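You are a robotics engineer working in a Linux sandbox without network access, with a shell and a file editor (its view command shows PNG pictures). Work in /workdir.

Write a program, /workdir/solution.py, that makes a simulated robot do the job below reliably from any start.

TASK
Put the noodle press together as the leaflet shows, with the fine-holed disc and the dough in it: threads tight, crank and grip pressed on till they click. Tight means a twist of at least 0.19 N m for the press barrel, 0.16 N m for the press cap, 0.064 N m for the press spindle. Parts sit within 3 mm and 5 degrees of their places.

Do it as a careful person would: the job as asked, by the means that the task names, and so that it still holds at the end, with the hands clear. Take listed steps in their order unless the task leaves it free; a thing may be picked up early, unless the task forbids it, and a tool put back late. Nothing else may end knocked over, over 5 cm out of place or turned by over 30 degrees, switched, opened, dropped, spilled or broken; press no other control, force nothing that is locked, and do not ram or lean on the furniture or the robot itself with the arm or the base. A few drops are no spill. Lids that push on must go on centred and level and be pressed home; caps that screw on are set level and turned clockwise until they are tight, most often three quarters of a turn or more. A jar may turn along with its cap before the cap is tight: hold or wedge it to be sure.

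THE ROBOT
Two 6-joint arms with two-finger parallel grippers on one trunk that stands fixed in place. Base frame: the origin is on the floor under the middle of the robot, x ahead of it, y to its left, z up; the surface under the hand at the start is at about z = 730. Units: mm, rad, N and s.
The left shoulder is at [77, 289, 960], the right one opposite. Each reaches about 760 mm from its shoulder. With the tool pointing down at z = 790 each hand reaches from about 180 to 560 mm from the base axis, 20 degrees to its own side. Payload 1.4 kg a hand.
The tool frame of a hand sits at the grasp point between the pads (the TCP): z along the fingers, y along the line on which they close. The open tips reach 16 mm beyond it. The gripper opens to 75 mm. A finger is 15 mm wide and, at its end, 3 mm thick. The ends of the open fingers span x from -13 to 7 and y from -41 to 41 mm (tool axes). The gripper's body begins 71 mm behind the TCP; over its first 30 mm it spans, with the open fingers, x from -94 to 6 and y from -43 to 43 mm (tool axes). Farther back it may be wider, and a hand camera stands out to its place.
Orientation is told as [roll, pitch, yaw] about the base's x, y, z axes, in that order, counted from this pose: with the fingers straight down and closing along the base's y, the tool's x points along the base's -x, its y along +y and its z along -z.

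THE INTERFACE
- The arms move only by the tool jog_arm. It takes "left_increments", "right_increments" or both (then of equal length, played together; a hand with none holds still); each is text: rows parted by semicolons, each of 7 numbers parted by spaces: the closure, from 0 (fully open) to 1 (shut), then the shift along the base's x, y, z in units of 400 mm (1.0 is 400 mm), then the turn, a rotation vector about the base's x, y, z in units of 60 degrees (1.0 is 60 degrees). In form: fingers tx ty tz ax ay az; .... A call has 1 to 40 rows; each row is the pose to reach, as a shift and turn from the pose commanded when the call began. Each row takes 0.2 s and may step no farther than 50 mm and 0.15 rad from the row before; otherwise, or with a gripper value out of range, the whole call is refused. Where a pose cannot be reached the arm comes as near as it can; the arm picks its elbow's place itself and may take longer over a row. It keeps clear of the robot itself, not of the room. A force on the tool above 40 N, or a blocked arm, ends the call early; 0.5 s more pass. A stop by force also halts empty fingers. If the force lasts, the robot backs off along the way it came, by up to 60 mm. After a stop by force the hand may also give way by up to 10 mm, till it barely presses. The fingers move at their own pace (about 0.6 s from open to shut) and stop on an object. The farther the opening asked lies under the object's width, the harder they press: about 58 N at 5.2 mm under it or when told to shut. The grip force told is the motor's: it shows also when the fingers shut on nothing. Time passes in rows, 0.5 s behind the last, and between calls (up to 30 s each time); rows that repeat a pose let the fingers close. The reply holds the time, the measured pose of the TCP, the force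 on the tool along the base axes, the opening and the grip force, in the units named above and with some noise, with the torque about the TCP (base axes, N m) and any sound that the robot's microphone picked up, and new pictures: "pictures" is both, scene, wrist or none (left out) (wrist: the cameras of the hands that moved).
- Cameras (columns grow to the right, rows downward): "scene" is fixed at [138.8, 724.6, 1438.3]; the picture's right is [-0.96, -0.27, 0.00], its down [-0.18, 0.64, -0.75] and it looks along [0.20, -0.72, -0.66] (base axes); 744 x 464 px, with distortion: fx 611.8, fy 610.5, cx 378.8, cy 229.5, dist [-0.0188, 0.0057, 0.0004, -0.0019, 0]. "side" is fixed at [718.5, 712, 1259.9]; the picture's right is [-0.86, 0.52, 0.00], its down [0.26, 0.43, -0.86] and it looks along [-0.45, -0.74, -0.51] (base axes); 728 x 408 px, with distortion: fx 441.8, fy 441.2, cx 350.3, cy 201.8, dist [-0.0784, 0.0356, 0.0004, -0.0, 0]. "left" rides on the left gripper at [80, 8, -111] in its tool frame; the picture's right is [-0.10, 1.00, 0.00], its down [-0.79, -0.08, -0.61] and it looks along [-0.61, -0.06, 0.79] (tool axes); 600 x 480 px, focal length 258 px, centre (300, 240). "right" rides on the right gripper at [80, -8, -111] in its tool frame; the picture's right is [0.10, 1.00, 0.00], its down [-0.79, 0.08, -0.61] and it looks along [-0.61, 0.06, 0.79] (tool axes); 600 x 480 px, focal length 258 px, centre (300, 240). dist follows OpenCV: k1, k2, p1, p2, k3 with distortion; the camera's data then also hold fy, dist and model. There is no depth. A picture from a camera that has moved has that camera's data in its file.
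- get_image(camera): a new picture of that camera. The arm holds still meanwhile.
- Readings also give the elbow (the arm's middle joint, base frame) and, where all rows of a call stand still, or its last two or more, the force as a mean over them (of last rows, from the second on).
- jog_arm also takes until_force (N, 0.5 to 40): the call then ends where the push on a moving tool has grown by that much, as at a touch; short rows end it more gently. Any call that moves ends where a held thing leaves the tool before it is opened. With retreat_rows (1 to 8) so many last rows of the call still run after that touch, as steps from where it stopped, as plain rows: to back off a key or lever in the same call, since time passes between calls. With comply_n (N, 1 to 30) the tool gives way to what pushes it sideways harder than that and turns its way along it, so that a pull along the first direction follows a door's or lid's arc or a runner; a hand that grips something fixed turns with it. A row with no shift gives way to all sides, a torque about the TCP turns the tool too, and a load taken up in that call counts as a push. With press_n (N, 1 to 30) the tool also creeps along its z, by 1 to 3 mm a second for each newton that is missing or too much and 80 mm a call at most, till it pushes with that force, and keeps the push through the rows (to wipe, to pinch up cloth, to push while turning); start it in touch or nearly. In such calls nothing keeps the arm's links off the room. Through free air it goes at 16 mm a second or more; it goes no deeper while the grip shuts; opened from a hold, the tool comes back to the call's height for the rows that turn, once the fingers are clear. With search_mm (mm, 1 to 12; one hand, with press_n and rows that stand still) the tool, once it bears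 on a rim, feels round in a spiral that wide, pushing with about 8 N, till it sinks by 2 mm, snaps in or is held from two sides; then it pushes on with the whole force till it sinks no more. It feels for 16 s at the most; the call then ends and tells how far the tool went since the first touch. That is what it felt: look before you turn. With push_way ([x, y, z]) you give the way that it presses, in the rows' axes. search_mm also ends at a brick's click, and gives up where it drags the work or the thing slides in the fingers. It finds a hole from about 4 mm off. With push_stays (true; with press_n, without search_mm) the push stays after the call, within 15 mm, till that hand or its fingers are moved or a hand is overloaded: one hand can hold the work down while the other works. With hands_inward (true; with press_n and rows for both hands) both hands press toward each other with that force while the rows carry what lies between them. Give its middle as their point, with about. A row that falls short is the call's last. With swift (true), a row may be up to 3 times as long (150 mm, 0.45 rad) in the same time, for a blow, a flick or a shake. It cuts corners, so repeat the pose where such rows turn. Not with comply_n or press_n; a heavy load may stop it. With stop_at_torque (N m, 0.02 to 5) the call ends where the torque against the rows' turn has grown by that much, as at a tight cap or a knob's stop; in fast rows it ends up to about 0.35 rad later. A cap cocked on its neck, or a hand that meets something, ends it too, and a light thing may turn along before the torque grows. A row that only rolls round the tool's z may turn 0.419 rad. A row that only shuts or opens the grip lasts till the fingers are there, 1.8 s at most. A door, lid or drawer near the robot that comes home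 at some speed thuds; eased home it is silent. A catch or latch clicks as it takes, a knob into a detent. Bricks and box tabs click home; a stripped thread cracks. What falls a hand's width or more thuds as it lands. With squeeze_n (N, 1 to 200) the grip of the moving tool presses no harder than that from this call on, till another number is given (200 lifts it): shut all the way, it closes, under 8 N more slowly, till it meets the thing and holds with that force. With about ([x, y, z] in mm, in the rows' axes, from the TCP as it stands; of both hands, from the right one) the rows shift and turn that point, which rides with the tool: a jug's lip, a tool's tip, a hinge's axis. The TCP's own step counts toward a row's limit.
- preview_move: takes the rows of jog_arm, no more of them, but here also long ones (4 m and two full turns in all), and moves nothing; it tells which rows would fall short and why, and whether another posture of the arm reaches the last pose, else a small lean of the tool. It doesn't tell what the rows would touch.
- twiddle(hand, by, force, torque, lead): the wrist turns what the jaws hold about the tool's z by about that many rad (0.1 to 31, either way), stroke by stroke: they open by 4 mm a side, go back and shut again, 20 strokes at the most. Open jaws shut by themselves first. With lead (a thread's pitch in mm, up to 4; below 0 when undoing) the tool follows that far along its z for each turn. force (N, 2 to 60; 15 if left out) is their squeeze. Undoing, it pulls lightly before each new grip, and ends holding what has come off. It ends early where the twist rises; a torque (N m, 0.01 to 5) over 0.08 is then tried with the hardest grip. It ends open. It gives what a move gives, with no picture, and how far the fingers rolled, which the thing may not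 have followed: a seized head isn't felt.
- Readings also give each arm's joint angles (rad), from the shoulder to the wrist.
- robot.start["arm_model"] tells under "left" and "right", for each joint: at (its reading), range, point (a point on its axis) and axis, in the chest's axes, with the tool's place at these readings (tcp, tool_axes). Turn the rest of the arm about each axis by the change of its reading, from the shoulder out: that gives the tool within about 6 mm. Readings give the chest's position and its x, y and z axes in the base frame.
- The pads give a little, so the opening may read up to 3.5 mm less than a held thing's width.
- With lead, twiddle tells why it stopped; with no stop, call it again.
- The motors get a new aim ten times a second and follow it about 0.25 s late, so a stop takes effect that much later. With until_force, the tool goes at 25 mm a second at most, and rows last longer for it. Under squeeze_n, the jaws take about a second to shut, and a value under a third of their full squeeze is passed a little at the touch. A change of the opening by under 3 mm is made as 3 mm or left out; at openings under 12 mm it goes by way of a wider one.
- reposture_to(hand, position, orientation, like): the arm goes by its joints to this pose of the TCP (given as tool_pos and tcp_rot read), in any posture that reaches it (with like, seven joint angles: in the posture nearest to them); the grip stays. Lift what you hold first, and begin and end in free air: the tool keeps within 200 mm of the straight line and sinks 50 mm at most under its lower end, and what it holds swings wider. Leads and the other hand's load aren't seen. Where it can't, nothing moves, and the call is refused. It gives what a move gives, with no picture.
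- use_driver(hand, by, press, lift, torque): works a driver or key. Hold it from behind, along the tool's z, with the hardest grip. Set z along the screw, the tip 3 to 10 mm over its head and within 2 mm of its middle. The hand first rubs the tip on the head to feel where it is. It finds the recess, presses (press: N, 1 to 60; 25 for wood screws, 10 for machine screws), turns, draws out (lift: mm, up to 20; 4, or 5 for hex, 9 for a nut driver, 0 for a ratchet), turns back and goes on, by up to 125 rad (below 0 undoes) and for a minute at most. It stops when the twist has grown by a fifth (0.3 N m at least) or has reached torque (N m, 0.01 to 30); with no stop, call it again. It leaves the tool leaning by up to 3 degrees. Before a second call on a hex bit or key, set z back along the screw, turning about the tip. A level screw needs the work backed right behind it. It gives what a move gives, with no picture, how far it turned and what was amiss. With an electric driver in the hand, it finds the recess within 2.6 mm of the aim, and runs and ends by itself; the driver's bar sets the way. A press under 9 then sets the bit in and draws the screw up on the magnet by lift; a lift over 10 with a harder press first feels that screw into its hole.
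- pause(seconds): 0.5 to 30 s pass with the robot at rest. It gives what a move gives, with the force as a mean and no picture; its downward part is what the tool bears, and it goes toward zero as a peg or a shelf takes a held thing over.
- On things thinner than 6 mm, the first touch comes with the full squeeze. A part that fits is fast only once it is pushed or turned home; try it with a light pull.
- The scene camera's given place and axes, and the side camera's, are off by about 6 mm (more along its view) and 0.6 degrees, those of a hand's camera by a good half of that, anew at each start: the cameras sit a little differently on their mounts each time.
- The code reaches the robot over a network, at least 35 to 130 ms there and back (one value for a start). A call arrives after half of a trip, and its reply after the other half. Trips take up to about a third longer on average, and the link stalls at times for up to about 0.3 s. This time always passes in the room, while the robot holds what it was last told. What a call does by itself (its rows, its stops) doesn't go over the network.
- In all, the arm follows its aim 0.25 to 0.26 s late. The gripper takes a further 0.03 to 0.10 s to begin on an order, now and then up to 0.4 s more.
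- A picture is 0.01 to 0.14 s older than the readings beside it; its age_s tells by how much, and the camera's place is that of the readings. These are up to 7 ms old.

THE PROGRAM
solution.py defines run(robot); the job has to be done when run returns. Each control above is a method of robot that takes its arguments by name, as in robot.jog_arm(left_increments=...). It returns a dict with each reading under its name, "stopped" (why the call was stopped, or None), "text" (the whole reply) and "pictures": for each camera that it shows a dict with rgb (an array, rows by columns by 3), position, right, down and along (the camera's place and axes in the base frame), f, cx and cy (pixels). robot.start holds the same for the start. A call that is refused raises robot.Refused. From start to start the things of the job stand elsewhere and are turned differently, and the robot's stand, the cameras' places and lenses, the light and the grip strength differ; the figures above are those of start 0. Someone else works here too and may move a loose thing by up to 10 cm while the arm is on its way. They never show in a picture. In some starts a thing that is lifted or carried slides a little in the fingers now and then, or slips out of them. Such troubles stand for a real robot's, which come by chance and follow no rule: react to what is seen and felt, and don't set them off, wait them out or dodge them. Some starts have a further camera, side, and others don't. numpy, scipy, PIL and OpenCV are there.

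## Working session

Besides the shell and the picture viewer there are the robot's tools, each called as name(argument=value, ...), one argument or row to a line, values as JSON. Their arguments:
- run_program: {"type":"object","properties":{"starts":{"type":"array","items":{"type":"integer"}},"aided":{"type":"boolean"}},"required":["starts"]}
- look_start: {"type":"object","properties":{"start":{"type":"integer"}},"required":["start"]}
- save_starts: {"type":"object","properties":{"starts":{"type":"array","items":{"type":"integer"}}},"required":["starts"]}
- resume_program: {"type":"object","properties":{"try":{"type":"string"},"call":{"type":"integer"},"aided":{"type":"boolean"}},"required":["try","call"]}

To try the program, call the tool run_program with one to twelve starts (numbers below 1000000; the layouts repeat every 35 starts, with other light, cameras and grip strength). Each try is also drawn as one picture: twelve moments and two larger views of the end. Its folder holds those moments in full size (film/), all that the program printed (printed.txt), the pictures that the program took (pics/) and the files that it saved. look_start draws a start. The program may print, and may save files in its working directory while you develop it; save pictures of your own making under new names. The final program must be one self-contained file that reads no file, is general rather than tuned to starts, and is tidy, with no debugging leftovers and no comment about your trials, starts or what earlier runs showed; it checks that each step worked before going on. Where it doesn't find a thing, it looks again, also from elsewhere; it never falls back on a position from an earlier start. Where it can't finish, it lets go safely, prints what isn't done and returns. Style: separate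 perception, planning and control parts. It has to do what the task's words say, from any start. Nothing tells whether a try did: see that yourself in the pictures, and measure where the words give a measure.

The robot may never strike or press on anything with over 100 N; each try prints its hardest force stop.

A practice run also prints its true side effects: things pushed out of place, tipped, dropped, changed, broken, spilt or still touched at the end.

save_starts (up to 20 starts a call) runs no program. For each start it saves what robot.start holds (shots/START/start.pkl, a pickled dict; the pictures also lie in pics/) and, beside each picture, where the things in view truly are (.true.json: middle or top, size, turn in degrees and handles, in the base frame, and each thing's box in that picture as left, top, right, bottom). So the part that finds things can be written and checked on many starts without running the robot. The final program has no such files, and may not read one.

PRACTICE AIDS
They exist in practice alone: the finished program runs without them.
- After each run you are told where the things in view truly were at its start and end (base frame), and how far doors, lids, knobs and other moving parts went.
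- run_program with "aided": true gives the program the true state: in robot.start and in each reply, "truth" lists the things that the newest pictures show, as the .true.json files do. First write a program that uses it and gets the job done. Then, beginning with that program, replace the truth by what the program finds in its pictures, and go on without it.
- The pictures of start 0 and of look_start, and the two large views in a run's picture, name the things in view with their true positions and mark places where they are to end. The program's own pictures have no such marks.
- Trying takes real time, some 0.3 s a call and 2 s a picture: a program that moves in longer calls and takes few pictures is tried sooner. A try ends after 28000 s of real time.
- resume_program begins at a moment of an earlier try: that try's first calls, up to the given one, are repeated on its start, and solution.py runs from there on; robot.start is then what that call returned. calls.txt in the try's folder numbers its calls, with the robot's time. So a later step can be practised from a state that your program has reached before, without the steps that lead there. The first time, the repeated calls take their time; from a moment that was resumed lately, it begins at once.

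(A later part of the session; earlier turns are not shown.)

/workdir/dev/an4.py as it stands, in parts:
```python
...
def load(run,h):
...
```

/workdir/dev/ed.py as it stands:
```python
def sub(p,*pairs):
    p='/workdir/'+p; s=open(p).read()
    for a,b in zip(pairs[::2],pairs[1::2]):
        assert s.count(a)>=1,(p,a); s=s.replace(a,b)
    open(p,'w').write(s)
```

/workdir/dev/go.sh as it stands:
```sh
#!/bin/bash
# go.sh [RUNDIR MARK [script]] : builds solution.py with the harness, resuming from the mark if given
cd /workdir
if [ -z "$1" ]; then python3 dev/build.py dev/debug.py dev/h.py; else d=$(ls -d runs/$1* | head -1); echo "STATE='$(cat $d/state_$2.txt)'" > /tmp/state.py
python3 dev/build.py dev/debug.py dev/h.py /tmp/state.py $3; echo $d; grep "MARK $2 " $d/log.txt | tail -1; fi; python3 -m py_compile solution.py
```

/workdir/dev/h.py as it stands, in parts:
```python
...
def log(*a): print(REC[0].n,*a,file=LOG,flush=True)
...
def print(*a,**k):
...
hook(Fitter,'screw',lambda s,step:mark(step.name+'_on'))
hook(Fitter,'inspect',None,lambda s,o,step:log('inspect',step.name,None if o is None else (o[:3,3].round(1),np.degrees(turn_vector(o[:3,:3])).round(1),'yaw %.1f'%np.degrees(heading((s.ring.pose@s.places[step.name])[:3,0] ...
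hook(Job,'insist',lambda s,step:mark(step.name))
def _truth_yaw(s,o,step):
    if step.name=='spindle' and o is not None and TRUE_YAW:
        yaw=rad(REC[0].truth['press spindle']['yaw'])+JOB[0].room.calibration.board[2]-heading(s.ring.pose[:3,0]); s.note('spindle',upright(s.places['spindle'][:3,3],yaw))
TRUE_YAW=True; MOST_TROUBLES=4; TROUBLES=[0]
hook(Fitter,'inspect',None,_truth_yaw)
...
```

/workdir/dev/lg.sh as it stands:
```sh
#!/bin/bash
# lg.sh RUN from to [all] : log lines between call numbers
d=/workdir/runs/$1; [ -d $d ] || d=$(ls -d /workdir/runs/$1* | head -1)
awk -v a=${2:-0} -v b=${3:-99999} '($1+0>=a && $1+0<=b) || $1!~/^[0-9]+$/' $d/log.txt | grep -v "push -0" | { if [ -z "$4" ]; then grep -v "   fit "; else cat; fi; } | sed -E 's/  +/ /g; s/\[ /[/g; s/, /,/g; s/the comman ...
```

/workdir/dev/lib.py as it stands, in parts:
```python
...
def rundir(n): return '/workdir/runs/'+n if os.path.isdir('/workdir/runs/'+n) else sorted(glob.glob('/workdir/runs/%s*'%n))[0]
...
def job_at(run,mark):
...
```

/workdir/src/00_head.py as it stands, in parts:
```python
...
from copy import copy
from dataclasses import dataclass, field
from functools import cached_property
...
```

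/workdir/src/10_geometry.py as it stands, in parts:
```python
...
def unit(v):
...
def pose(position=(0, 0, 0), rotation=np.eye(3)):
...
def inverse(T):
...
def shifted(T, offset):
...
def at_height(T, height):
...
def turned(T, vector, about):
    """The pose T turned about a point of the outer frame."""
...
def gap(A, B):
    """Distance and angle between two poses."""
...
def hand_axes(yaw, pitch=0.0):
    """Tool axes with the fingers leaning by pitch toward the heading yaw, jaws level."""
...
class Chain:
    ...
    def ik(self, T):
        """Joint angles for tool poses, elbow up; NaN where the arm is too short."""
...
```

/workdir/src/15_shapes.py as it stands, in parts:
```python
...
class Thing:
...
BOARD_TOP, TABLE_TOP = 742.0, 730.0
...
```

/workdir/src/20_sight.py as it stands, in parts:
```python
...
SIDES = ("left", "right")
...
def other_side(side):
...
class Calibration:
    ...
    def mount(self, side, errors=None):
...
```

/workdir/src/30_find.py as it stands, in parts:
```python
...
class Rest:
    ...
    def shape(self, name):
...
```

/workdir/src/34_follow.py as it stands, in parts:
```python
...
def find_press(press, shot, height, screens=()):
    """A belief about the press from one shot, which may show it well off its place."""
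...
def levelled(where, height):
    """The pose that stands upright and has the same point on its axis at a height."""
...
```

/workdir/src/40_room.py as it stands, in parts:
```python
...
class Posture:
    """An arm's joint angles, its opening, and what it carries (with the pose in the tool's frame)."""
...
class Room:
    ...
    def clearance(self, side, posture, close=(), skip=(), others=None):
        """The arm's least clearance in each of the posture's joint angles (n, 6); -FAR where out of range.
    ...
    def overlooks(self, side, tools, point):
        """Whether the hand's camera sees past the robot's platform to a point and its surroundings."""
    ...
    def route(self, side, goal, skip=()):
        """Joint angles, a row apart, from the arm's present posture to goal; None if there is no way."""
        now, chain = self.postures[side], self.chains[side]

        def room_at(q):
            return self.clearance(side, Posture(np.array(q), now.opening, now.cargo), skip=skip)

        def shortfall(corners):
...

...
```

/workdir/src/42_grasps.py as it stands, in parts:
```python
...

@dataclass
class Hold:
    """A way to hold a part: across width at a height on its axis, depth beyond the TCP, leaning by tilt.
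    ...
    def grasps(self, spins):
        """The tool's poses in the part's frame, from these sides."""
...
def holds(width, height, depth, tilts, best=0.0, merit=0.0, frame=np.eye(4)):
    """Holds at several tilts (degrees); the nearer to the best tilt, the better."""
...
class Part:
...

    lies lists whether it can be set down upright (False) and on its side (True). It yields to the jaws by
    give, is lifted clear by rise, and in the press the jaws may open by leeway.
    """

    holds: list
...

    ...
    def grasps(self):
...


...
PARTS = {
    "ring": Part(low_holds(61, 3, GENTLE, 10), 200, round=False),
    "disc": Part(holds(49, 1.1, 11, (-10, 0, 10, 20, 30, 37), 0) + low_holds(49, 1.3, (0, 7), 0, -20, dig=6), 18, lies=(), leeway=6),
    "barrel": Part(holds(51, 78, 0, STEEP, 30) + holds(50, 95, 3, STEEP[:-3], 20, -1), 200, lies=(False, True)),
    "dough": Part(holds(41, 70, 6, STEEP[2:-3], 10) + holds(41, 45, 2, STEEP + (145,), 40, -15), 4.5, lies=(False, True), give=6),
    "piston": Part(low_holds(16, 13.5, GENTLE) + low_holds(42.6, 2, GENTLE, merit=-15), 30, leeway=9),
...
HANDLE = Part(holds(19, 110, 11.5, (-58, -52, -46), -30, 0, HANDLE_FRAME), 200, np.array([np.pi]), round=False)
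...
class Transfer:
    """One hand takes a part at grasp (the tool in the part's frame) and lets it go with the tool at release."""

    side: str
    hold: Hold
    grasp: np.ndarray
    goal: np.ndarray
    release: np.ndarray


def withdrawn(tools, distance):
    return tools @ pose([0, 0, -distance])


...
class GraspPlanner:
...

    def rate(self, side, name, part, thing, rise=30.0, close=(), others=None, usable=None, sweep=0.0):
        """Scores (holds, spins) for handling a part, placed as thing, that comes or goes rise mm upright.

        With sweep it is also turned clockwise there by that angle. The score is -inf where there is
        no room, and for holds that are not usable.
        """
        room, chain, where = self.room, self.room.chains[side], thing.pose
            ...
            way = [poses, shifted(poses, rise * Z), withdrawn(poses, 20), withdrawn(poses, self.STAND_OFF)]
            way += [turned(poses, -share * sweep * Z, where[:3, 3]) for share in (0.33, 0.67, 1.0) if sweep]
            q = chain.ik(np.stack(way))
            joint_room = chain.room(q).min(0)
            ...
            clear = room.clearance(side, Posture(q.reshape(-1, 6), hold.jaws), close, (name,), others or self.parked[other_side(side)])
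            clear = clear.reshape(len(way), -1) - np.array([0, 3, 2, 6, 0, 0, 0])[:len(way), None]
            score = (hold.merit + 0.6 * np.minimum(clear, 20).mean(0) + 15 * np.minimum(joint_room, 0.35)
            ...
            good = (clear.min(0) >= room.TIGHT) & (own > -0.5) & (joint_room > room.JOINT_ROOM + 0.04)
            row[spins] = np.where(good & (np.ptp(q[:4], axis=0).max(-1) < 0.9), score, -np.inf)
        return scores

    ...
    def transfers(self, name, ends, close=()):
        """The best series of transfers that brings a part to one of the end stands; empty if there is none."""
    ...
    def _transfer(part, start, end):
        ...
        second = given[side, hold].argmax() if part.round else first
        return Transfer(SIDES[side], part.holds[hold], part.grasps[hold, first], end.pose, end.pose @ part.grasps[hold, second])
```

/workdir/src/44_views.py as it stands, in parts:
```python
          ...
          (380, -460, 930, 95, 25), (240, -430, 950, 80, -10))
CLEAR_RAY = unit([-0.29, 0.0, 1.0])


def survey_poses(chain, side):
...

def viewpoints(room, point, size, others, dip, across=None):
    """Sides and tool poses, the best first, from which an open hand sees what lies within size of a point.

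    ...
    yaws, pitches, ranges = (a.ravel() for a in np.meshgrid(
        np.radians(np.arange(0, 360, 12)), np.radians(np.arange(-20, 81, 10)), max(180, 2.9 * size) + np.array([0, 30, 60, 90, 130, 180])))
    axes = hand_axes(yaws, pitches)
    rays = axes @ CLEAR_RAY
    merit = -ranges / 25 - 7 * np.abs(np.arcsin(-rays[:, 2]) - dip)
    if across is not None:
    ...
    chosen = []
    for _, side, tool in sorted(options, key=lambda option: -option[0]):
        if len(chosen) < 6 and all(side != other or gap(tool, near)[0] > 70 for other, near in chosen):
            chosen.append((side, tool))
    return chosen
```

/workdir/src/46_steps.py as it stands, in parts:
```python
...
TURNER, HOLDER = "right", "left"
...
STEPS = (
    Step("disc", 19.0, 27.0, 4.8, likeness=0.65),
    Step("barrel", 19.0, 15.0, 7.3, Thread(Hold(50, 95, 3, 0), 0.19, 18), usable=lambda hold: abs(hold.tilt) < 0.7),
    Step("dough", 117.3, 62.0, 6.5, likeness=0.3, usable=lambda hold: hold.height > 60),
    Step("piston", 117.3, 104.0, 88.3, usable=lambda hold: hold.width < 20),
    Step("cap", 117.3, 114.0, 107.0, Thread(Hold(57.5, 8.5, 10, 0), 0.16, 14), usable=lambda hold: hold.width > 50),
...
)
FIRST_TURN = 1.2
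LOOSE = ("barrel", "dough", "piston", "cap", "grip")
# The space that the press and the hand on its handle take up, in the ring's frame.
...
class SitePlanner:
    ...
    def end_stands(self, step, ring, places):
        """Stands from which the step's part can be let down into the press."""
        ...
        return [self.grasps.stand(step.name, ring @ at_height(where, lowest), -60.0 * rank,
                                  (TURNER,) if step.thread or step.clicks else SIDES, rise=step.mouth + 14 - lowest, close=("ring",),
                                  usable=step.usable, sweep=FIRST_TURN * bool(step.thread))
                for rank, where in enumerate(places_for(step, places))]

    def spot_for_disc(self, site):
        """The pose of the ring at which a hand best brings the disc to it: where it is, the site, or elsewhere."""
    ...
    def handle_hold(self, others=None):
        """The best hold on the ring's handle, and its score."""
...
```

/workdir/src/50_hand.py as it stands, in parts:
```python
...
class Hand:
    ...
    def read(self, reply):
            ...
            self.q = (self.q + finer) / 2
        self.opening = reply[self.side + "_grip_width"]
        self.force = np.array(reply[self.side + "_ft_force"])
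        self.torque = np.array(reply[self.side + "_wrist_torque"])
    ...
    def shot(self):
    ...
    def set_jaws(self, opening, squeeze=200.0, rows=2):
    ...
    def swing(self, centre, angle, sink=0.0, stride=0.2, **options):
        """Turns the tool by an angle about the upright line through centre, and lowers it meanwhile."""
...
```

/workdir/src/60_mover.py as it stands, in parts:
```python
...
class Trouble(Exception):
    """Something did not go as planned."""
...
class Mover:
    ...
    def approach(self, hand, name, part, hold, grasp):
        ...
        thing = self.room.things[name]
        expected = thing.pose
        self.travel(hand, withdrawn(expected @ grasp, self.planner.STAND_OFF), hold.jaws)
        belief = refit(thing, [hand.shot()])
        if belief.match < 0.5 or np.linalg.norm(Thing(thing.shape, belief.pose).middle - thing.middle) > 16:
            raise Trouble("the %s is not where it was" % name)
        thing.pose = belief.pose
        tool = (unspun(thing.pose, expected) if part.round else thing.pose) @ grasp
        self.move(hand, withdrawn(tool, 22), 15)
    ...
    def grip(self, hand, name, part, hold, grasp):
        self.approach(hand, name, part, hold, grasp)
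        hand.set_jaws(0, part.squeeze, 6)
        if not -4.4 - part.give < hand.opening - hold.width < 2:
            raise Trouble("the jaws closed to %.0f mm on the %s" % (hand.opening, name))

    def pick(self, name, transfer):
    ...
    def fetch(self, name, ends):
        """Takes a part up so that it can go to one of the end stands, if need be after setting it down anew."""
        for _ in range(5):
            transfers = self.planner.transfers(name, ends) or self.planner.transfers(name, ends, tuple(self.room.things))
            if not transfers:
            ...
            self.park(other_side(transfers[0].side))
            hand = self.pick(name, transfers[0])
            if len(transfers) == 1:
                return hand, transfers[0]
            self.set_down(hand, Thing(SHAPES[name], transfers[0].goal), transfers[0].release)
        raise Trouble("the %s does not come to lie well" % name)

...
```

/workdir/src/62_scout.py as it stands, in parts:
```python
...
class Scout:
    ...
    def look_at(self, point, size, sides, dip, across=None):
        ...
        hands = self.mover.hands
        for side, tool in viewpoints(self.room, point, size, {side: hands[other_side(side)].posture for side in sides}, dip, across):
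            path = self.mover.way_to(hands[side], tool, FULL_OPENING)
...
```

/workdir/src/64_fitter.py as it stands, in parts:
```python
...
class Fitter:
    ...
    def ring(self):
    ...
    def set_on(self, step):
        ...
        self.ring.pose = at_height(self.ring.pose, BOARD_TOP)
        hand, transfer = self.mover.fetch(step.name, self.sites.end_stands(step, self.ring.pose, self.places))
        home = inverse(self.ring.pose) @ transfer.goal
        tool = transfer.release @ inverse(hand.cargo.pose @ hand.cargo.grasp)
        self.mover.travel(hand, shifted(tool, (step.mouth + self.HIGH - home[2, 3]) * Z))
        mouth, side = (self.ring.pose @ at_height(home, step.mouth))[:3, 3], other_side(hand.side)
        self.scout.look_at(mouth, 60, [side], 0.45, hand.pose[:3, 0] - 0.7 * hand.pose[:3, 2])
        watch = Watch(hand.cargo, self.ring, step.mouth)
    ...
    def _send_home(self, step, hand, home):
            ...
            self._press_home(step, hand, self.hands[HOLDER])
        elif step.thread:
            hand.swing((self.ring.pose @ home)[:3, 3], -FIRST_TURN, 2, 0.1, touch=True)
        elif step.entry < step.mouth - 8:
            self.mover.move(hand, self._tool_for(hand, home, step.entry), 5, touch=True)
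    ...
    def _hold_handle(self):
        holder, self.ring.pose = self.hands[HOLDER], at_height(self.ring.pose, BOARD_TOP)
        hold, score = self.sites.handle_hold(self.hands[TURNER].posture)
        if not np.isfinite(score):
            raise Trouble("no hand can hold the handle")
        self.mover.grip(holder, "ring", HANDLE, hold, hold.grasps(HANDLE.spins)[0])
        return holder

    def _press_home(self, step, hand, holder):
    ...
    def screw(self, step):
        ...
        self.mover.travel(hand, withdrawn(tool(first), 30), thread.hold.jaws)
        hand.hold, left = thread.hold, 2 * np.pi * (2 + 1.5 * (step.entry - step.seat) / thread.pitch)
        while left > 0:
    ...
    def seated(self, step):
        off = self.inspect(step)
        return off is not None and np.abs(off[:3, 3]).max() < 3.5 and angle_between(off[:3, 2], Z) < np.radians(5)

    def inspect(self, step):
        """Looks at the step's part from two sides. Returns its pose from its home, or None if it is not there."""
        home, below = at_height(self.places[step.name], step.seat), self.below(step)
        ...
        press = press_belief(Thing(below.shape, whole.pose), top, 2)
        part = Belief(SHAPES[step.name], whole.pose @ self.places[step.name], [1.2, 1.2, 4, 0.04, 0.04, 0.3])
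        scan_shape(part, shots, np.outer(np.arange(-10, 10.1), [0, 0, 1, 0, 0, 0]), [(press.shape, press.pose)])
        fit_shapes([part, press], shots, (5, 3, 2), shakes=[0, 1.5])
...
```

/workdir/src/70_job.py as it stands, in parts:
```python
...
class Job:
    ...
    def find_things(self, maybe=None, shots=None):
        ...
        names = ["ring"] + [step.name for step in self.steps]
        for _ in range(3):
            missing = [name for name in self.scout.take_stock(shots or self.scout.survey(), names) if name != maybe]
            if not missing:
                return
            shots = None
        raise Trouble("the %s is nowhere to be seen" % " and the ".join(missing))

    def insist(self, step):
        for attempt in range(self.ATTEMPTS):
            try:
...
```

```bash
cd /workdir/dev; cat > t1.py <<'E'
from lib import *
j=job_at('026_start19','disc_over'); L=pickle.load(open(rundir('026_start19')+'/log.pkl','rb'))
room=j.room; H=j.mover.hands
for h in H.values(): h.read(L[64])
h=H['left']; point=np.array([270,-103,761.])
for P,R in (((-20,81),(0,30,60,90,130,180)),((-60,101),(0,30,60,90,130,180,240))):
    yaws, pitches, ranges = (a.ravel() for a in np.meshgrid(np.radians(np.arange(0, 360, 12)), np.radians(np.arange(*P, 10)), 180 + np.array(R)))
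    axes = hand_axes(yaws, pitches); rays = axes @ CLEAR_RAY
    tools = pose(point - ranges[:, None] * rays - axes @ room.calibration.mount('right')[:3, 3], axes); q=room.chains['right'].ik(tools)
    c=room.clearance('right',Posture(q),others=h.posture); c2=room.clearance('right',Posture(q),others=j.grasps.parked['left']); o=room.overlooks('right',tools,point)
    print(len(q),(room.chains['right'].room(q)>0.07).sum(),'free',((c2>24)&o).sum(),'with',[((c>k)&o).sum() for k in (24,18,12)])
    for k in np.argsort(-np.where(o,c,-99))[:6]: print(np.degrees([yaws[k],pitches[k]]).round(),ranges[k],tools[k,:3,3].round(),c[k].round())
E
python3 t1.py
```

```text
1980 838 free 587 with [np.int64(0), np.int64(0), np.int64(0)]
[96. 40.] 360 [ 277. -261.  931.] 5.0
[72. 50.] 360 [ 203. -276.  901.] -2.0
[60. 40.] 360 [ 182. -235.  931.] -4.0
[72. 40.] 360 [ 212. -250.  931.] -5.0
[84. 40.] 360 [ 243. -259.  931.] -5.0
[84. 70.] 240 [ 249. -204.  821.] -6.0
3570 1202 free 702 with [np.int64(10), np.int64(21), np.int64(36)]
[276. -60.] 360 [ 300. -296.  887.] 58.0
[264. -50.] 420 [ 259. -306.  969.] 44.0
[288. -60.] 310 [ 329. -252.  851.] 35.0
[264. -60.] 420 [ 255. -339.  931.] 32.0
[276. -60.] 310 [ 297. -261.  851.] 32.0
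[264. -50.] 360 [ 262. -273.  919.] 31.0
```

```bash
cd /workdir; cat > dev/jumps.py <<'E'
import pickle,glob,sys,numpy as np
for f in sorted(sum((glob.glob('/workdir/runs/%s*/log.pkl'%a) for a in sys.argv[1:]),[])):
    L=pickle.load(open(f,'rb')); last={}; hands=[]
    for n,d in enumerate(L):
        if 'left_tool_pos' in d: hands.append((n,np.array([d['left_tool_pos'],d['right_tool_pos']])))
        for t in d.get('truth') or []:
            c=np.array(t['centre']); p=last.get(t['name'])
            if p is not None and np.linalg.norm(c-p[1])>14:
                H=np.vstack([h for k,h in hands if k>=p[0]-3]); near=min(np.linalg.norm(H-p[1],axis=1).min(),999)
                if near>75 and not('barrel' in t['name'] and n<52): print(f.split('/')[-2],p[0],n,t['name'],p[1],c,'near %.0f'%near)
            last[t['name']]=(n,c)
E
python3 dev/jumps.py 01 02 2>&1 | head -30
```

```text
023_start0 44 45 press cap [ 257. -228.  761.] [ 288. -218.  761.] near 161
023_start0 45 46 press cap [ 288. -218.  761.] [ 277. -197.  761.] near 141
024_start0 72 73 wooden crank grip [472. -31. 753.] [491. -79. 753.] near 84
024_start1 187 188 fine-holed disc [ 250. -124.  761.] [ 262. -111.  761.] near 77
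024_start1 190 191 fine-holed disc [ 262. -111.  761.] [ 252. -122.  761.] near 76
024_start1 193 194 fine-holed disc [ 252. -122.  761.] [ 244. -132.  747.] near 77
```

```bash
cd /workdir/dev; python3 - <<'E'
from ed import sub
sub('src/40_room.py','''        now, chain = self.postures[side], self.chains[side]

        def room_at''','''        now, chain = self.postures[side], self.chains[side]
        now = Posture(np.clip(now.q, chain.low + self.JOINT_ROOM + 0.01, chain.high - self.JOINT_ROOM - 0.01), now.opening, now.cargo)

        def room_at''')
sub('src/42_grasps.py','''close=(), others=None, usable=None, sweep=0.0):''','''close=(), others=None, usable=None):''',
'''        With sweep it is also turned clockwise there by that angle. The score is -inf where there is
        no room, and for holds that are not usable.
''','''        The score is -inf where there is no room, and for holds that are not usable.
''','''            way += [turned(poses, -share * sweep * Z, where[:3, 3]) for share in (0.33, 0.67, 1.0) if sweep]
''','','np.array([0, 3, 2, 6, 0, 0, 0])[:len(way), None]','[[0], [3], [2], [6]]','np.ptp(q[:4], axis=0)','np.ptp(q, axis=0)',
'''    """One hand takes a part at grasp (the tool in the part's frame) and lets it go with the tool at release."""

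    side: str
    hold: Hold
    grasp: np.ndarray
    goal: np.ndarray
    release: np.ndarray
''','''    """One hand takes a part at grasp (the tool in the part's frame) and lets it go with the tool at release.

    choice is the grasp's place in the part's table of holds and spins.
    """

    side: str
    hold: Hold
    grasp: np.ndarray
    goal: np.ndarray
    release: np.ndarray
    choice: tuple
''','''        return Transfer(SIDES[side], part.holds[hold], part.grasps[hold, first], end.pose, end.pose @ part.grasps[hold, second])''',
'''        return Transfer(SIDES[side], part.holds[hold], part.grasps[hold, first], end.pose, end.pose @ part.grasps[hold, second], (hold, first))

    @staticmethod
    def releases(part, transfer, ends):
        """Scores, goals and tool poses of the ways to bring a part to the end stands, once it is held for a transfer."""
        hold, first = transfer.choice
        ways = [(end.merit + end.scores[transfer.side][hold, spin], end.pose, end.pose @ part.grasps[hold, spin])
                for end in ends for spin in (range(len(part.spins)) if part.round else [first])]
        return sorted((way for way in ways if np.isfinite(way[0])), key=lambda way: -way[0])''',
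'''    lies lists whether it can be set down upright (False) and on its side (True). It yields to the jaws by
    give, is lifted clear by rise, and in the press the jaws may open by leeway.''','''    lies lists whether it can be set down upright (False) and on its side (True). A soft part is pressed in by
    give and no more. It is lifted clear by rise, and in the press the jaws may open by leeway.''',
'''-15), 4.5, lies=(False, True), give=6)''','''-15), 200, lies=(False, True), give=6)''')
sub('src/44_views.py','''    """Sides and tool poses, the best first,''','''    """Scores, sides and tool poses, the best first,''','np.arange(-20, 81, 10)','np.arange(-60, 81, 10)',
'merit = -ranges / 25 - 7','merit = -ranges / 25 + 4 * np.minimum(pitches + 0.35, 0) - 7',
'''    for _, side, tool in sorted(options, key=lambda option: -option[0]):
        if len(chosen) < 6 and all(side != other or gap(tool, near)[0] > 70 for other, near in chosen):
            chosen.append((side, tool))''','''    for score, side, tool in sorted(options, key=lambda option: -option[0]):
        if len(chosen) < 6 and all(side != other or gap(tool, near)[0] > 70 for _, other, near in chosen):
            chosen.append((score, side, tool))''')
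sub('src/62_scout.py','for side, tool in viewpoints','for _, side, tool in viewpoints')
sub('src/46_steps.py','''FIRST_TURN = 1.2
''','','''(TURNER,) if step.thread or step.clicks else SIDES, rise=step.mouth + 14 - lowest, close=("ring",),
                                  usable=step.usable, sweep=FIRST_TURN * bool(step.thread))''','''(TURNER,) if step.clicks else SIDES, rise=step.mouth + 14 - lowest, close=("ring",), usable=step.usable)''',
'likeness=0.3,','likeness=0.6,',
'''    def spot_for_disc(self, site):''','''    def watched_release(self, step, transfer, ends, opening, cargo):
        """The goal and the tool's pose there that suit both the carrying hand and the one that looks on."""
        best, most = (transfer.goal, transfer.release), -np.inf
        for score, goal, tool in self.grasps.releases(PARTS[step.name], transfer, ends)[:12]:
            mouth = at_height(goal, BOARD_TOP + step.mouth)[:3, 3]
            carrier = Posture(self.room.chains[transfer.side].ik(shifted(tool, 20 * Z)), opening, cargo)
            views = viewpoints(self.room, mouth, 60, {other_side(transfer.side): carrier}, WATCH_DIP, swing_way(tool))
            worth = score + (views[0][0] + min(len(views), 4) if views else -100)
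            if worth > most:
                best, most = (goal, tool), worth
        return best

    def spot_for_disc(self, site):''')
sub('src/44_views.py','''CLEAR_RAY = unit([-0.29, 0.0, 1.0])
''','''CLEAR_RAY = unit([-0.29, 0.0, 1.0])
WATCH_DIP = 0.45
''','''def viewpoints(''','''def swing_way(tool):
    """The way in which a held part may swing, and in which its own hand's camera judges it worst."""
    return tool[:3, 0] - 0.7 * tool[:3, 2]


def viewpoints(''')
sub('src/60_mover.py','''@dataclass
class Cargo''','''class Moved(Trouble):
    """A thing was found a little way off its place, so that the hand needs a new plan."""


@dataclass
class Cargo''','''        expected = thing.pose
        self.travel''','''        expected, middle = thing.pose, thing.middle
        self.travel''','''        if belief.match < 0.5 or np.linalg.norm(Thing(thing.shape, belief.pose).middle - thing.middle) > 16:
            raise Trouble("the %s is not where it was" % name)
        thing.pose = belief.pose
''','''        if belief.match < 0.5:
            raise Trouble("the %s is not where it was" % name)
        thing.pose = belief.pose
        if np.linalg.norm(thing.middle - middle) > 16:
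            raise Moved("the %s has moved" % name)
''','''        hand.set_jaws(0, part.squeeze, 6)
        if not -4.4 - part.give < hand.opening - hold.width < 2:
''','''        hand.set_jaws(hold.width - part.give if part.give else 0, part.squeeze, 6)
        if not -4.4 - part.give < hand.opening - hold.width < 2 or hand.pinch < 1.2:
''','''            hand = self.pick(name, transfers[0])
            if len''','''            try:
                hand = self.pick(name, transfers[0])
            except Moved:
                continue
            if len''','for _ in range(5):\n            transfers','for _ in range(6):\n            transfers')
sub('src/50_hand.py','''        self.opening = reply[self.side + "_grip_width"]
''','''        self.opening, self.pinch = reply[self.side + "_grip_width"], reply[self.side + "_gripper_force"]
''')
sub('src/64_fitter.py','''        hand, transfer = self.mover.fetch(step.name, self.sites.end_stands(step, self.ring.pose, self.places))
        home = inverse(self.ring.pose) @ transfer.goal
        tool = transfer.release @ inverse(hand.cargo.pose @ hand.cargo.grasp)
''','''        ends = self.sites.end_stands(step, self.ring.pose, self.places)
        hand, transfer = self.mover.fetch(step.name, ends)
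        goal, release = self.sites.watched_release(step, transfer, ends, hand.opening, hand.cargo)
        home, tool = inverse(self.ring.pose) @ goal, release @ inverse(hand.cargo.pose @ hand.cargo.grasp)
''','''[side], 0.45, hand.pose[:3, 0] - 0.7 * hand.pose[:3, 2])''','''[side], WATCH_DIP, swing_way(hand.pose))''',
'''        elif step.thread:
            hand.swing((self.ring.pose @ home)[:3, 3], -FIRST_TURN, 2, 0.1, touch=True)
''','',
'''        holder, self.ring.pose = self.hands[HOLDER], at_height(self.ring.pose, BOARD_TOP)
        hold, score = self.sites.handle_hold(self.hands[TURNER].posture)
        if not np.isfinite(score):
            raise Trouble("no hand can hold the handle")
        self.mover.grip(holder, "ring", HANDLE, hold, hold.grasps(HANDLE.spins)[0])
        return holder
''','''        for _ in range(3):
            self.ring.pose = at_height(self.ring.pose, BOARD_TOP)
            hold, score = self.sites.handle_hold(self.hands[TURNER].posture)
            if np.isfinite(score):
                with suppress(Moved):
                    self.mover.grip(self.hands[HOLDER], "ring", HANDLE, hold, hold.grasps(HANDLE.spins)[0])
                    return self.hands[HOLDER]
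        raise Trouble("no hand can hold the handle")
''','''        hand.hold, left = thread.hold,''','''        part.pose = find_press(self.ring, hand.shot(), step.entry + thread.hold.height).pose @ self.places[step.name]
        hand.hold, left = thread.hold,''',
'''        off = self.inspect(step)
        return off is not None''','''        """Whether the step's part is seen in its place; for the dough, which is lost in the dark barrel, whether it is gone in."""
        if step.name == "dough":
            return self.inspect(step, step.entry, 15) is None
        off = self.inspect(step, self.places[step.name][2, 3], 10)
        return off is not None''','''    def inspect(self, step):
        """Looks at the step's part from two sides. Returns its pose from its home, or None if it is not there."""''',
'''    def inspect(self, step, height, reach):
        """Looks from two sides for the step's part within reach of a height. Returns its pose from its home, or None."""''',
'whole.pose @ self.places[step.name], [1.2','whole.pose @ at_height(home, height), [1.2','np.arange(-10, 10.1)','np.arange(-reach, reach + 0.1)')
sub('src/00_head.py','from dataclasses','from contextlib import suppress\nfrom dataclasses')
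s=open('h.py').read()
s=s.replace("lambda s,o,step:log('inspect'","lambda s,o,step,*a:log('inspect'").replace("def _truth_yaw(s,o,step):","def _truth_yaw(s,o,step,*a):").replace("MOST_TROUBLES=4","MOST_TROUBLES=3")
open('h.py','w').write(s)
E
cat ../src/00_head.py; cd ..; dev/go.sh; cat dev/p1.py | head -30
```

```text
"""Puts the noodle press together with a two-armed robot.

Lengths are in mm, angles in rad, forces in N. A pose is a 4x4 matrix in the base frame.
"""
from copy import copy
from contextlib import suppress
from dataclasses import dataclass, field
from functools import cached_property

import cv2
import numpy as np
from scipy import ndimage
from scipy.optimize import least_squares
from scipy.spatial import ConvexHull
from scipy.spatial.transform import Rotation
from lib import *
def setup(s):
    cal,D=survey(s); room=Room(cal); gp=GraspPlanner(room); room.postures=dict(gp.parked); F=found(s)
    discs=[f for f in F if f.name=='disc']; fine=min(discs,key=lambda f:np.linalg.norm(f.middle-D['C']['fine-holed disc']))
    for k,f in enumerate(F):
        if f.name=='barrel' and knurl_lead(f.pose,nearest_shots(f,cal.shots,4))<0: f.pose=end_for_end(f)
        room.things[f.name if f.name!='disc' or f is fine else 'disc %d'%k]=f
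    return cal,room,gp,SitePlanner(room,gp)
if __name__=='__main__':
  for s in map(int,sys.argv[1:]):
    cal,room,gp,sp=setup(s); t0=time.time(); (P,b),w=sp.site(STEPS[1:])
    print(s,cal.board[:2].round(),'%.0fs'%(time.time()-t0),int(w),b,P[:2,3].round(),'yaw %.0f'%np.degrees(heading(P[:3,0])),'reach %.0f'%np.linalg.norm((P[:3,3]-room.chains['right'].base)[:2]),'foot %.0f'%room.footing(Thing(SHAPES['ring'],P),('ring',)),flush=True)
```

```bash
cd /workdir/dev; python3 - <<'E'
from ed import sub
sub('src/64_fitter.py','''        part.pose = find_press(self.ring, hand.shot(), step.entry + thread.hold.height).pose @ self.places[step.name]
''','''        self.ring.pose = levelled(find_press(self.ring, hand.shot(), step.mouth).pose, step.mouth)
        part.pose = self.ring.pose @ self.places[step.name]
''')
sub('src/00_head.py','from copy import copy\nfrom contextlib import suppress','from contextlib import suppress\nfrom copy import copy')
E
cat > t1.py <<'E'
from lib import *
j=job_at('026_start19','disc_over'); h=j.mover.hands['left']; room=j.room; step=STEPS[0]
room.things['disc']=h.cargo.origin; room.things.pop("disc's support",None)
ends=j.sites.end_stands(step,j.fitter.ring.pose,{}); T=j.grasps.transfers('disc',ends)[0]; t=time.time()
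g,r=j.sites.watched_release(step,T,ends,h.opening,h.cargo); print(T.side,T.release[:3,0],r[:3,0],time.time()-t)
E
python3 t1.py; cd ..; dev/go.sh
```

```text
left [-1.    0.05  0.  ] [-1.    0.05  0.  ] 0.8644812107086182
```

run_program(
  starts=[0,1,4,15,19,22],
  aided=true,
)

```text
start 0: the program ran to its end; ended at 1124 s after 578 calls; force stops 0; side effects: pr ring is still touched; picture: runs/027_start0/film.png
truly, at the start (base frame, mm): fine-holed disc middle [279.0, 185.0, 753.0], turned -90.0 degrees; dough roll middle [495.0, 226.0, 783.0], turned -161.0 degrees; press piston middle [384.0, 268.0, 754.0], turned 86.0 degrees; press barrel middle [290.0, 0.0, 767.0], turned 54.0 degrees; press cap middle [209.0, -92.0, 757.0], turned 25.0 degrees; press spindle middle [459.0, -360.0, 801.0], turned -90.0 degrees; press crank middle [349.0, -365.0, 764.0], turned -90.0 degrees; wooden crank grip middle [472.0, -31.0, 753.0], turned 129.0 degrees; star disc middle [279.0, 100.0, 753.0], turned -90.0 degrees; blue parts board middle [369.0, -70.0, 753.0], turned -90.0 degrees; press ring middle [409.0, -40.0, 751.0], turned -90.0 degrees; ribbon disc middle [279.0, 270.0, 753.0], turned -90.0 degrees; noodle press leaflet middle [701.0, 155.0, 863.0], turned -88.0 degrees
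truly, at the end (base frame, mm): fine-holed disc middle [302.0, -197.0, 747.0], turned -168.0 degrees; dough roll middle [304.0, -197.0, 789.0], turned 150.0 degrees; press piston middle [303.0, -198.0, 842.0], turned 45.0 degrees; press barrel middle [303.0, -197.0, 804.0], turned -151.0 degrees; press cap middle [303.0, -197.0, 864.0], turned 145.0 degrees; press spindle middle [303.0, -197.0, 920.0], turned -96.0 degrees; press crank middle [349.0, -366.0, 764.0], turned -90.0 degrees; wooden crank grip middle [472.0, -31.0, 753.0], turned 129.0 degrees; blue parts board middle [369.0, -70.0, 753.0], turned -90.0 degrees; press ring middle [327.0, -154.0, 751.0], turned -120.0 degrees; star disc middle [279.0, 100.0, 753.0], turned -90.0 degrees; ribbon disc middle [279.0, 270.0, 753.0], turned -90.0 degrees; noodle press leaflet middle [701.0, 155.0, 863.0], turned -88.0 degrees; grey parts board middle [549.0, -200.0, 396.0], turned -90.0 degrees
Trouble with the spindle: the spindle is not to be seen on the press.
Trouble with the spindle: the spindle is not to be seen on the press.
Trouble with the spindle: the spindle is not to be seen on the press.
Trouble with the spindle: the spindle is not to be seen on the press.

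start 1: the program ran to its end; ended at 584 s after 306 calls; force stops 0; side effects: pr ring is still touched; pr barrel is still touched; picture: runs/027_start1/film.png
truly, at the start (base frame, mm): fine-holed disc middle [279.0, 235.0, 753.0], turned -90.0 degrees; dough roll middle [197.0, 95.0, 783.0], turned -145.0 degrees; press piston middle [399.0, 243.0, 754.0], turned -41.0 degrees; press barrel middle [515.0, -24.0, 767.0], turned 135.0 degrees; press cap middle [284.0, -328.0, 757.0], turned 1.0 degrees; press spindle middle [459.0, -310.0, 801.0], turned -90.0 degrees; press crank middle [349.0, -315.0, 764.0], turned -90.0 degrees; wooden crank grip middle [302.0, -206.0, 753.0], turned 166.0 degrees; star disc middle [279.0, 150.0, 753.0], turned -90.0 degrees; press ring middle [409.0, 10.0, 751.0], turned -90.0 degrees; blue parts board middle [369.0, -20.0, 753.0], turned -90.0 degrees; ribbon disc middle [279.0, 320.0, 753.0], turned -90.0 degrees; noodle press leaflet middle [707.0, 141.0, 863.0], turned -80.0 degrees
truly, at the end (base frame, mm): fine-holed disc middle [259.0, -87.0, 747.0], turned -63.0 degrees; dough roll middle [197.0, 95.0, 783.0], turned -145.0 degrees; press piston middle [399.0, 243.0, 754.0], turned -41.0 degrees; press barrel middle [259.0, -85.0, 811.0], turned -56.0 degrees; press cap middle [284.0, -328.0, 757.0], turned 1.0 degrees; press spindle middle [459.0, -310.0, 801.0], turned -90.0 degrees; press crank middle [349.0, -315.0, 764.0], turned -90.0 degrees; wooden crank grip middle [302.0, -206.0, 753.0], turned 166.0 degrees; press ring middle [271.0, -37.0, 751.0], turned -103.0 degrees; blue parts board middle [369.0, -20.0, 753.0], turned -90.0 degrees; star disc middle [279.0, 150.0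, 753.0], turned -90.0 degrees; ribbon disc middle [279.0, 320.0, 753.0], turned -90.0 degrees; noodle press leaflet middle [707.0, 141.0, 863.0], turned -80.0 degrees
Trouble with the barrel: the jaws closed to 10 mm on the barrel.
Trouble with the barrel: the jaws closed to 10 mm on the barrel.
Trouble with the barrel: the jaws closed to 11 mm on the barrel.
Trouble with the barrel: the jaws closed to 0 mm on the barrel.

start 4: the program ran to its end; ended at 1045 s after 524 calls; force stops 0; side effects: pr ring is still touched; picture: runs/027_start4/film.png
truly, at the start (base frame, mm): fine-holed disc middle [329.0, 185.0, 753.0], turned -90.0 degrees; dough roll middle [419.0, 231.0, 783.0], turned -126.0 degrees; press piston middle [592.0, 169.0, 754.0], turned -70.0 degrees; press barrel middle [264.0, -178.0, 767.0], turned 66.0 degrees; press cap middle [273.0, -16.0, 757.0], turned -48.0 degrees; press spindle middle [509.0, -360.0, 801.0], turned -90.0 degrees; press crank middle [399.0, -365.0, 764.0], turned -90.0 degrees; wooden crank grip middle [354.0, -446.0, 753.0], turned -133.0 degrees; star disc middle [329.0, 100.0, 753.0], turned -90.0 degrees; ribbon disc middle [329.0, 270.0, 753.0], turned -90.0 degrees; blue parts board middle [419.0, -70.0, 753.0], turned -90.0 degrees; press ring middle [459.0, -40.0, 751.0], turned -90.0 degrees
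truly, at the end (base frame, mm): fine-holed disc middle [357.0, -187.0, 747.0], turned -143.0 degrees; dough roll middle [355.0, -188.0, 789.0], turned -172.0 degrees; press piston middle [356.0, -186.0, 842.0], turned -104.0 degrees; press barrel middle [356.0, -187.0, 804.0], turned -23.0 degrees; press cap middle [356.0, -187.0, 864.0], turned 101.0 degrees; press spindle middle [532.0, -81.0, 751.0], turned -58.0 degrees; press crank middle [399.0, -366.0, 764.0], turned -90.0 degrees; wooden crank grip middle [354.0, -446.0, 753.0], turned -133.0 degrees; blue parts board middle [419.0, -70.0, 753.0], turned -90.0 degrees; press ring middle [370.0, -139.0, 751.0], turned -106.0 degrees; star disc middle [329.0, 100.0, 753.0], turned -90.0 degrees; ribbon disc middle [329.0, 270.0, 753.0], turned -90.0 degrees; noodle press leaflet middle [765.0, 97.0, 863.0], turned -91.0 degrees
Trouble with the barrel: the left hand was stopped (out of reach).
Trouble with the spindle: the spindle is not to be seen on the press.
Trouble with the spindle: the spindle is not to be seen on the press.
Trouble with the spindle: the spindle is not to be seen on the press.

start 15: the program ran to its end; ended at 623 s after 363 calls; force stops 0; side effects: none; picture: runs/027_start15/film.png
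truly, at the start (base frame, mm): fine-holed disc middle [329.0, 135.0, 753.0], turned -90.0 degrees; dough roll middle [532.0, -13.0, 783.0], turned 140.0 degrees; press piston middle [464.0, 267.0, 754.0], turned -90.0 degrees; press barrel middle [374.0, -500.0, 767.0], turned 136.0 degrees; press cap middle [302.0, -70.0, 757.0], turned 145.0 degrees; press spindle middle [509.0, -410.0, 801.0], turned -90.0 degrees; press crank middle [399.0, -415.0, 764.0], turned -90.0 degrees; wooden crank grip middle [270.0, 10.0, 753.0], turned -51.0 degrees; star disc middle [329.0, 50.0, 753.0], turned -90.0 degrees; blue parts board middle [419.0, -120.0, 753.0], turned -90.0 degrees; press ring middle [459.0, -90.0, 751.0], turned -90.0 degrees; ribbon disc middle [329.0, 220.0, 753.0], turned -90.0 degrees
truly, at the end (base frame, mm): fine-holed disc middle [316.0, -204.0, 756.0], turned -11.0 degrees; dough roll middle [532.0, -13.0, 783.0], turned 140.0 degrees; press piston middle [464.0, 267.0, 754.0], turned -90.0 degrees; press barrel middle [369.0, -489.0, 767.0], turned 113.0 degrees; press cap middle [302.0, -70.0, 757.0], turned 145.0 degrees; press spindle middle [509.0, -410.0, 801.0], turned -90.0 degrees; press crank middle [399.0, -415.0, 764.0], turned -90.0 degrees; wooden crank grip middle [270.0, 10.0, 753.0], turned -51.0 degrees; press ring middle [325.0, -152.0, 751.0], turned -104.0 degrees; blue parts board middle [419.0, -120.0, 753.0], turned -90.0 degrees; star disc middle [329.0, 50.0, 753.0], turned -90.0 degrees; ribbon disc middle [329.0, 220.0, 753.0], turned -90.0 degrees
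Trouble with the disc: the disc cannot be brought over its place.
Trouble with the disc: the disc does not sit in its place.
Trouble with the disc: the disc does not sit in its place.
Trouble with the disc: the disc does not sit in its place.

start 19: the program ran to its end; ended at 1082 s after 541 calls; force stops 1, the hardest at 40 N; side effects: pr ring is still touched; picture: runs/027_start19/film.png
truly, at the start (base frame, mm): fine-holed disc middle [329.0, 235.0, 753.0], turned -90.0 degrees; dough roll middle [380.0, -69.0, 783.0], turned -10.0 degrees; press piston middle [484.0, 313.0, 754.0], turned -61.0 degrees; press barrel middle [495.0, -220.0, 767.0], turned 74.0 degrees; press cap middle [366.0, 2.0, 757.0], turned -89.0 degrees; press spindle middle [509.0, -310.0, 801.0], turned -90.0 degrees; press crank middle [399.0, -315.0, 764.0], turned -90.0 degrees; wooden crank grip middle [562.0, -389.0, 753.0], turned -106.0 degrees; star disc middle [329.0, 150.0, 753.0], turned -90.0 degrees; ribbon disc middle [329.0, 320.0, 753.0], turned -90.0 degrees; press ring middle [459.0, 10.0, 751.0], turned -90.0 degrees; blue parts board middle [419.0, -20.0, 753.0], turned -90.0 degrees
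truly, at the end (base frame, mm): fine-holed disc middle [294.0, -94.0, 747.0], turned -78.0 degrees; dough roll middle [293.0, -95.0, 789.0], turned 21.0 degrees; press piston middle [293.0, -94.0, 842.0], turned -122.0 degrees; press barrel middle [293.0, -94.0, 804.0], turned 23.0 degrees; press cap middle [293.0, -94.0, 871.0], turned 130.0 degrees; press spindle middle [509.0, -310.0, 801.0], turned -90.0 degrees; press crank middle [399.0, -315.0, 764.0], turned -90.0 degrees; wooden crank grip middle [562.0, -389.0, 753.0], turned -107.0 degrees; press ring middle [292.0, -44.0, 751.0], turned -88.0 degrees; star disc middle [329.0, 150.0, 753.0], turned -90.0 degrees; blue parts board middle [419.0, -20.0, 753.0], turned -90.0 degrees; ribbon disc middle [329.0, 320.0, 753.0], turned -90.0 degrees; yellow grating drum middle [484.0, 116.0, 429.0], turned 91.0 degrees
Trouble with the barrel: the right hand was stopped (stopped in row 4 (right hand): the force on the tool passed its limit at 40 N (the readings are from after the stop); the commanded pose is now the measured one).
Trouble with the barrel: the jaws closed to 7 mm on the barrel.
Trouble with the barrel: the jaws closed to 8 mm on the barrel.
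Trouble with the cap: the right hand was stopped (out of reach).

start 22: the program ran to its end; ended at 1080 s after 539 calls; force stops 0; side effects: pr spindle is still touched; picture: runs/027_start22/film.png
truly, at the start (base frame, mm): fine-holed disc middle [379.0, 235.0, 753.0], turned -90.0 degrees; dough roll middle [620.0, 172.0, 783.0], turned 95.0 degrees; press piston middle [308.0, 95.0, 754.0], turned 73.0 degrees; press barrel middle [597.0, 87.0, 767.0], turned 128.0 degrees; press cap middle [556.0, -175.0, 757.0], turned -125.0 degrees; press spindle middle [559.0, -310.0, 801.0], turned -90.0 degrees; press crank middle [449.0, -315.0, 764.0], turned -90.0 degrees; wooden crank grip middle [452.0, -198.0, 753.0], turned -33.0 degrees; star disc middle [379.0, 150.0, 753.0], turned -90.0 degrees; blue parts board middle [469.0, -20.0, 753.0], turned -90.0 degrees; press ring middle [509.0, 10.0, 751.0], turned -90.0 degrees; ribbon disc middle [379.0, 320.0, 753.0], turned -90.0 degrees; dish brush middle [-100.0, -698.0, 930.0], turned 180.0 degrees
truly, at the end (base frame, mm): fine-holed disc middle [331.0, -202.0, 747.0], turned -102.0 degrees; dough roll middle [333.0, -201.0, 789.0], turned 80.0 degrees; press piston middle [332.0, -202.0, 842.0], turned 112.0 degrees; press barrel middle [331.0, -202.0, 804.0], turned -76.0 degrees; press cap middle [331.0, -202.0, 864.0], turned 62.0 degrees; press spindle middle [329.0, -205.0, 972.0], turned -77.0 degrees; press crank middle [449.0, -316.0, 764.0], turned -90.0 degrees; wooden crank grip middle [452.0, -198.0, 753.0], turned -33.0 degrees; press ring middle [345.0, -154.0, 751.0], turned -106.0 degrees; blue parts board middle [469.0, -20.0, 753.0], turned -90.0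 degrees; star disc middle [379.0, 150.0, 753.0], turned -90.0 degrees
Trouble with the disc: the right hand was stopped (stopped in row 1 (right hand): the held thing left the tool; the commanded pose is now the measured one).
Trouble with the barrel: the right hand was stopped (stopped in row 7 (right hand): the held thing left the tool; the commanded pose is now the measured one).
Trouble with the barrel: the barrel is not to be seen on the press.
Trouble with the spindle: the spindle or the press is not to be seen.
```

```bash
cd /workdir; W=190 dev/lg.sh 027_start0 340 430 | grep -v "stock" | tail -22; echo; W=190 dev/lg.sh 027_start4 330 420 | grep -v "stock" | tail -12;  echo; W=190 dev/lg.sh 027_start22 500 560 all| grep -v "stock" | tail -12
```

```text
341 MARK spindle t 662 wall 885
341 plan spindle [('right',20,21.2,[295,-200,873],1)]
349 picked right pos [450.1 -364.6 894.6] F [1.7 -0.2 -2.8] T [-0.01 -0.04 0.02] w 20.6 gf 58.4 spindle [456,-360,850] y-90 t1 [790,910]
354 off [-1.2 0. 28.8] [1.1 1.5 -26.9] F [1.7 0.7 2.1] spindle [302,-197,964] y-55 t2 [904,1023]; cap [302,-196,864] y147 t0 [849,879]
358 off [0.2 -1. 6.3] [-0.1 0.2 -27. ] F [1.2 0.2 1.2] spindle [302,-196,941] y-55 t0 [882,1001]; cap [302,-196,864] y147 t0 [849,879]
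362 off [-0. -0.8 3.4] [-0.1 -0. -27.2] F [2. 1.8 1.2] spindle [301,-196,938] y-55 t0 [879,998]; cap [302,-196,864] y147 t0 [849,879]
362 MARK spindle_over t 695 wall 918
365 off [0.8 -0.9 -3.3] [0. 0.1 -27.2] F [1.3 0.6 5.7] spindle [302,-196,932] y-56 t0 [873,992]; cap [302,-196,864] y147 t0 [849,879]
365 enter True right pos [295.3 -198.3 977.8] F [1.3 0.6 5.7] T [-0.09 0.23 -0.07] w 20.6 gf 58.7
366 MARK spindle_in t 704 wall 931
369 MARK spindle_on t 710 wall 935
377 part [292.9 -195.5 874.2] spindle [302,-196,932] y-56 t0 [873,992]; ring [326,-152,751] y-119 t0 [742,761]
380 swing -3.9 right pos [294.8 -200.3 980.4] F [3.6 -1.1 0.4] T [-0.06 0.02 0.01] w 21.2 gf 13.3
383 part [297.8 -198.3 872.6] spindle [302,-196,930] y82 t0 [870,989]; ring [326,-152,751] y-119 t0 [742,761]
386 swing -3.9 right pos [296.6 -198.2 976.1] F [2.2 1. 1. ] T [0.03 -0.07 0.1 ] w 21.4 gf 12.3
389 part [298.4 -199.5 870.2] spindle [302,-196,927] y-141 t0 [868,987]; ring [326,-153,751] y-119 t0 [742,761]
392 swing -3.9 right pos [295.4 -193.9 971.5] F [2.8 0.8 1.8] T [0.01 0.23 0.01] w 21.6 gf 12.9
395 part [298.4 -199. 868.1] spindle [302,-197,925] y-6 t0 [865,984]; ring [326,-153,751] y-119 t0 [742,761]
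398 swing -3.9 right pos [296.8 -197.8 968.2] F [1.7 0.6 0. ] T [0.01 0.01 0.02] w 21.2 gf 15.9
401 part [298.5 -200. 865.7] spindle [302,-197,922] y130 t0 [863,982]; ring [326,-153,751] y-118 t0 [742,761]
404 swing -3.9 right pos [296.7 -194.5 968.6] F [2.8 1.2 0.6] T [0. 0. 0.02] w 21.4 gf 10.4
407 PRINT Trouble with the spindle: the spindle is not to be seen on the press.

381 inspect cap (array([-0.2,-0. ,0.4]),array([0.1,0.3,1.3]),'yaw 75.2') cap [355,-186,864] y103 t0 [849,879]; ring [368,-137,751] y-104 t0 [742,761]
381 MARK spindle t 778 wall 947
381 plan spindle [('right',20,21.2,[351,-194,873],1)]
389 picked right pos [493.9 -373.6 892. ] F [1.2 0.5 -2.4] T [-0.01 -0.04 0.03] w 20.8 gf 51.7 spindle [502,-360,848] y-90 t1 [788,907]
394 off [-1.6 -1.8 27.1] [0.4 0.5 -29.5] F [3.4 0.8 1.6] spindle [352,-190,964] y-44 t11 [903,1025]; cap [355,-186,864] y103 t0 [849,879]
397 off [-0.1 -0.5 3.8] [-0.2 -0.3 -29.8] F [1.1 -0.8 -1.4] spindle [350,-189,942] y-44 t10 [881,1003]; cap [355,-186,864] y103 t0 [849,879]
397 MARK spindle_over t 806 wall 972
400 off [0.7 0.2 -9.5] [-0.2 -0.6 -29.9] F [1.7 0.5 0.4] spindle [348,-189,929] y-44 t10 [868,990]; cap [355,-186,864] y103 t0 [849,879]
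400 enter True right pos [351.1 -192.4 974.7] F [1.7 0.5 0.4] T [0.02 0.07 0.02] w 20.8 gf 51.9
401 MARK spindle_in t 814 wall 980
404 MARK spindle_on t 820 wall 983
412 PRINT Trouble with the spindle: the spindle is not to be seen on the press.

526 MARK spindle t 1052 wall 1227
526 plan spindle [('right',20,21.2,[326,-200,873],1)]
529 fit spindle [-1.9 0.2 -0.1] [0.3 -0.1 0.2] m 0.76 s 1.00
534 fit spindle [2.2 -0.3 1.3] [-0.5 -9.6 0.1] m 0.54 s 1.00
534 picked right pos [549.9 -306.5 887.9] F [-1.6 -0.8 -1.9] T [-0.02 -0.09 -0.02] w 20.8 gf 51.4 spindle [554,-311,846] y-90 t1 [786,905]
539 fit ring [1. -1.3 1.1] [-0.1 0.1 -0.4] m 0.78 s 0.98
539 fit ring [-0.1 2.1 -2.4] [-0. -0.3 -0.3] m 0.68 s 0.46
539 fit spindle [0.6 -0.1 -8.4] [0.2 -10.3 -0. ] m 0.45 s 1.00
539 fit ring [-0. 0.1 0.2] [-0. 0. 0.] m 0.73 s 1.00
539 PRINT Trouble with the spindle: the spindle or the press is not to be seen.
539 ENOUGH
539 END wall 1254
```

```bash
cd /workdir; cat > dev/cat.sh <<'E'
#!/bin/bash
# cat.sh "RUN glob glob" "RUN glob" ... : stacks pictures of several runs into dev/v/a.jpg
cd /workdir; set -f; k=0; for a in "$@"; do set -- $a; r=$1; shift; python3 dev/vs.py $r ${WD:-1600} ${SC:-1} "$@"; cp dev/v/a.jpg /tmp/c$k.jpg; k=$((k+1)); done
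python3 -c "
import cv2,numpy as np
L=[cv2.imread('/tmp/c%d.jpg'%i) for i in range($k)]; w=max(x.shape[1] for x in L)
cv2.imwrite('dev/v/a.jpg',np.vstack([np.pad(x,((0,0),(0,w-x.shape[1]),(0,0))) for x in L]),[1,90])"
E
chmod +x dev/cat.sh; dev/cat.sh "027_start0 v362* v401* v407*" "027_start4 v389* v397*  v412_sp*" "027_start22 v529* v534* v539_sp*"
```

```text
(no output)
```

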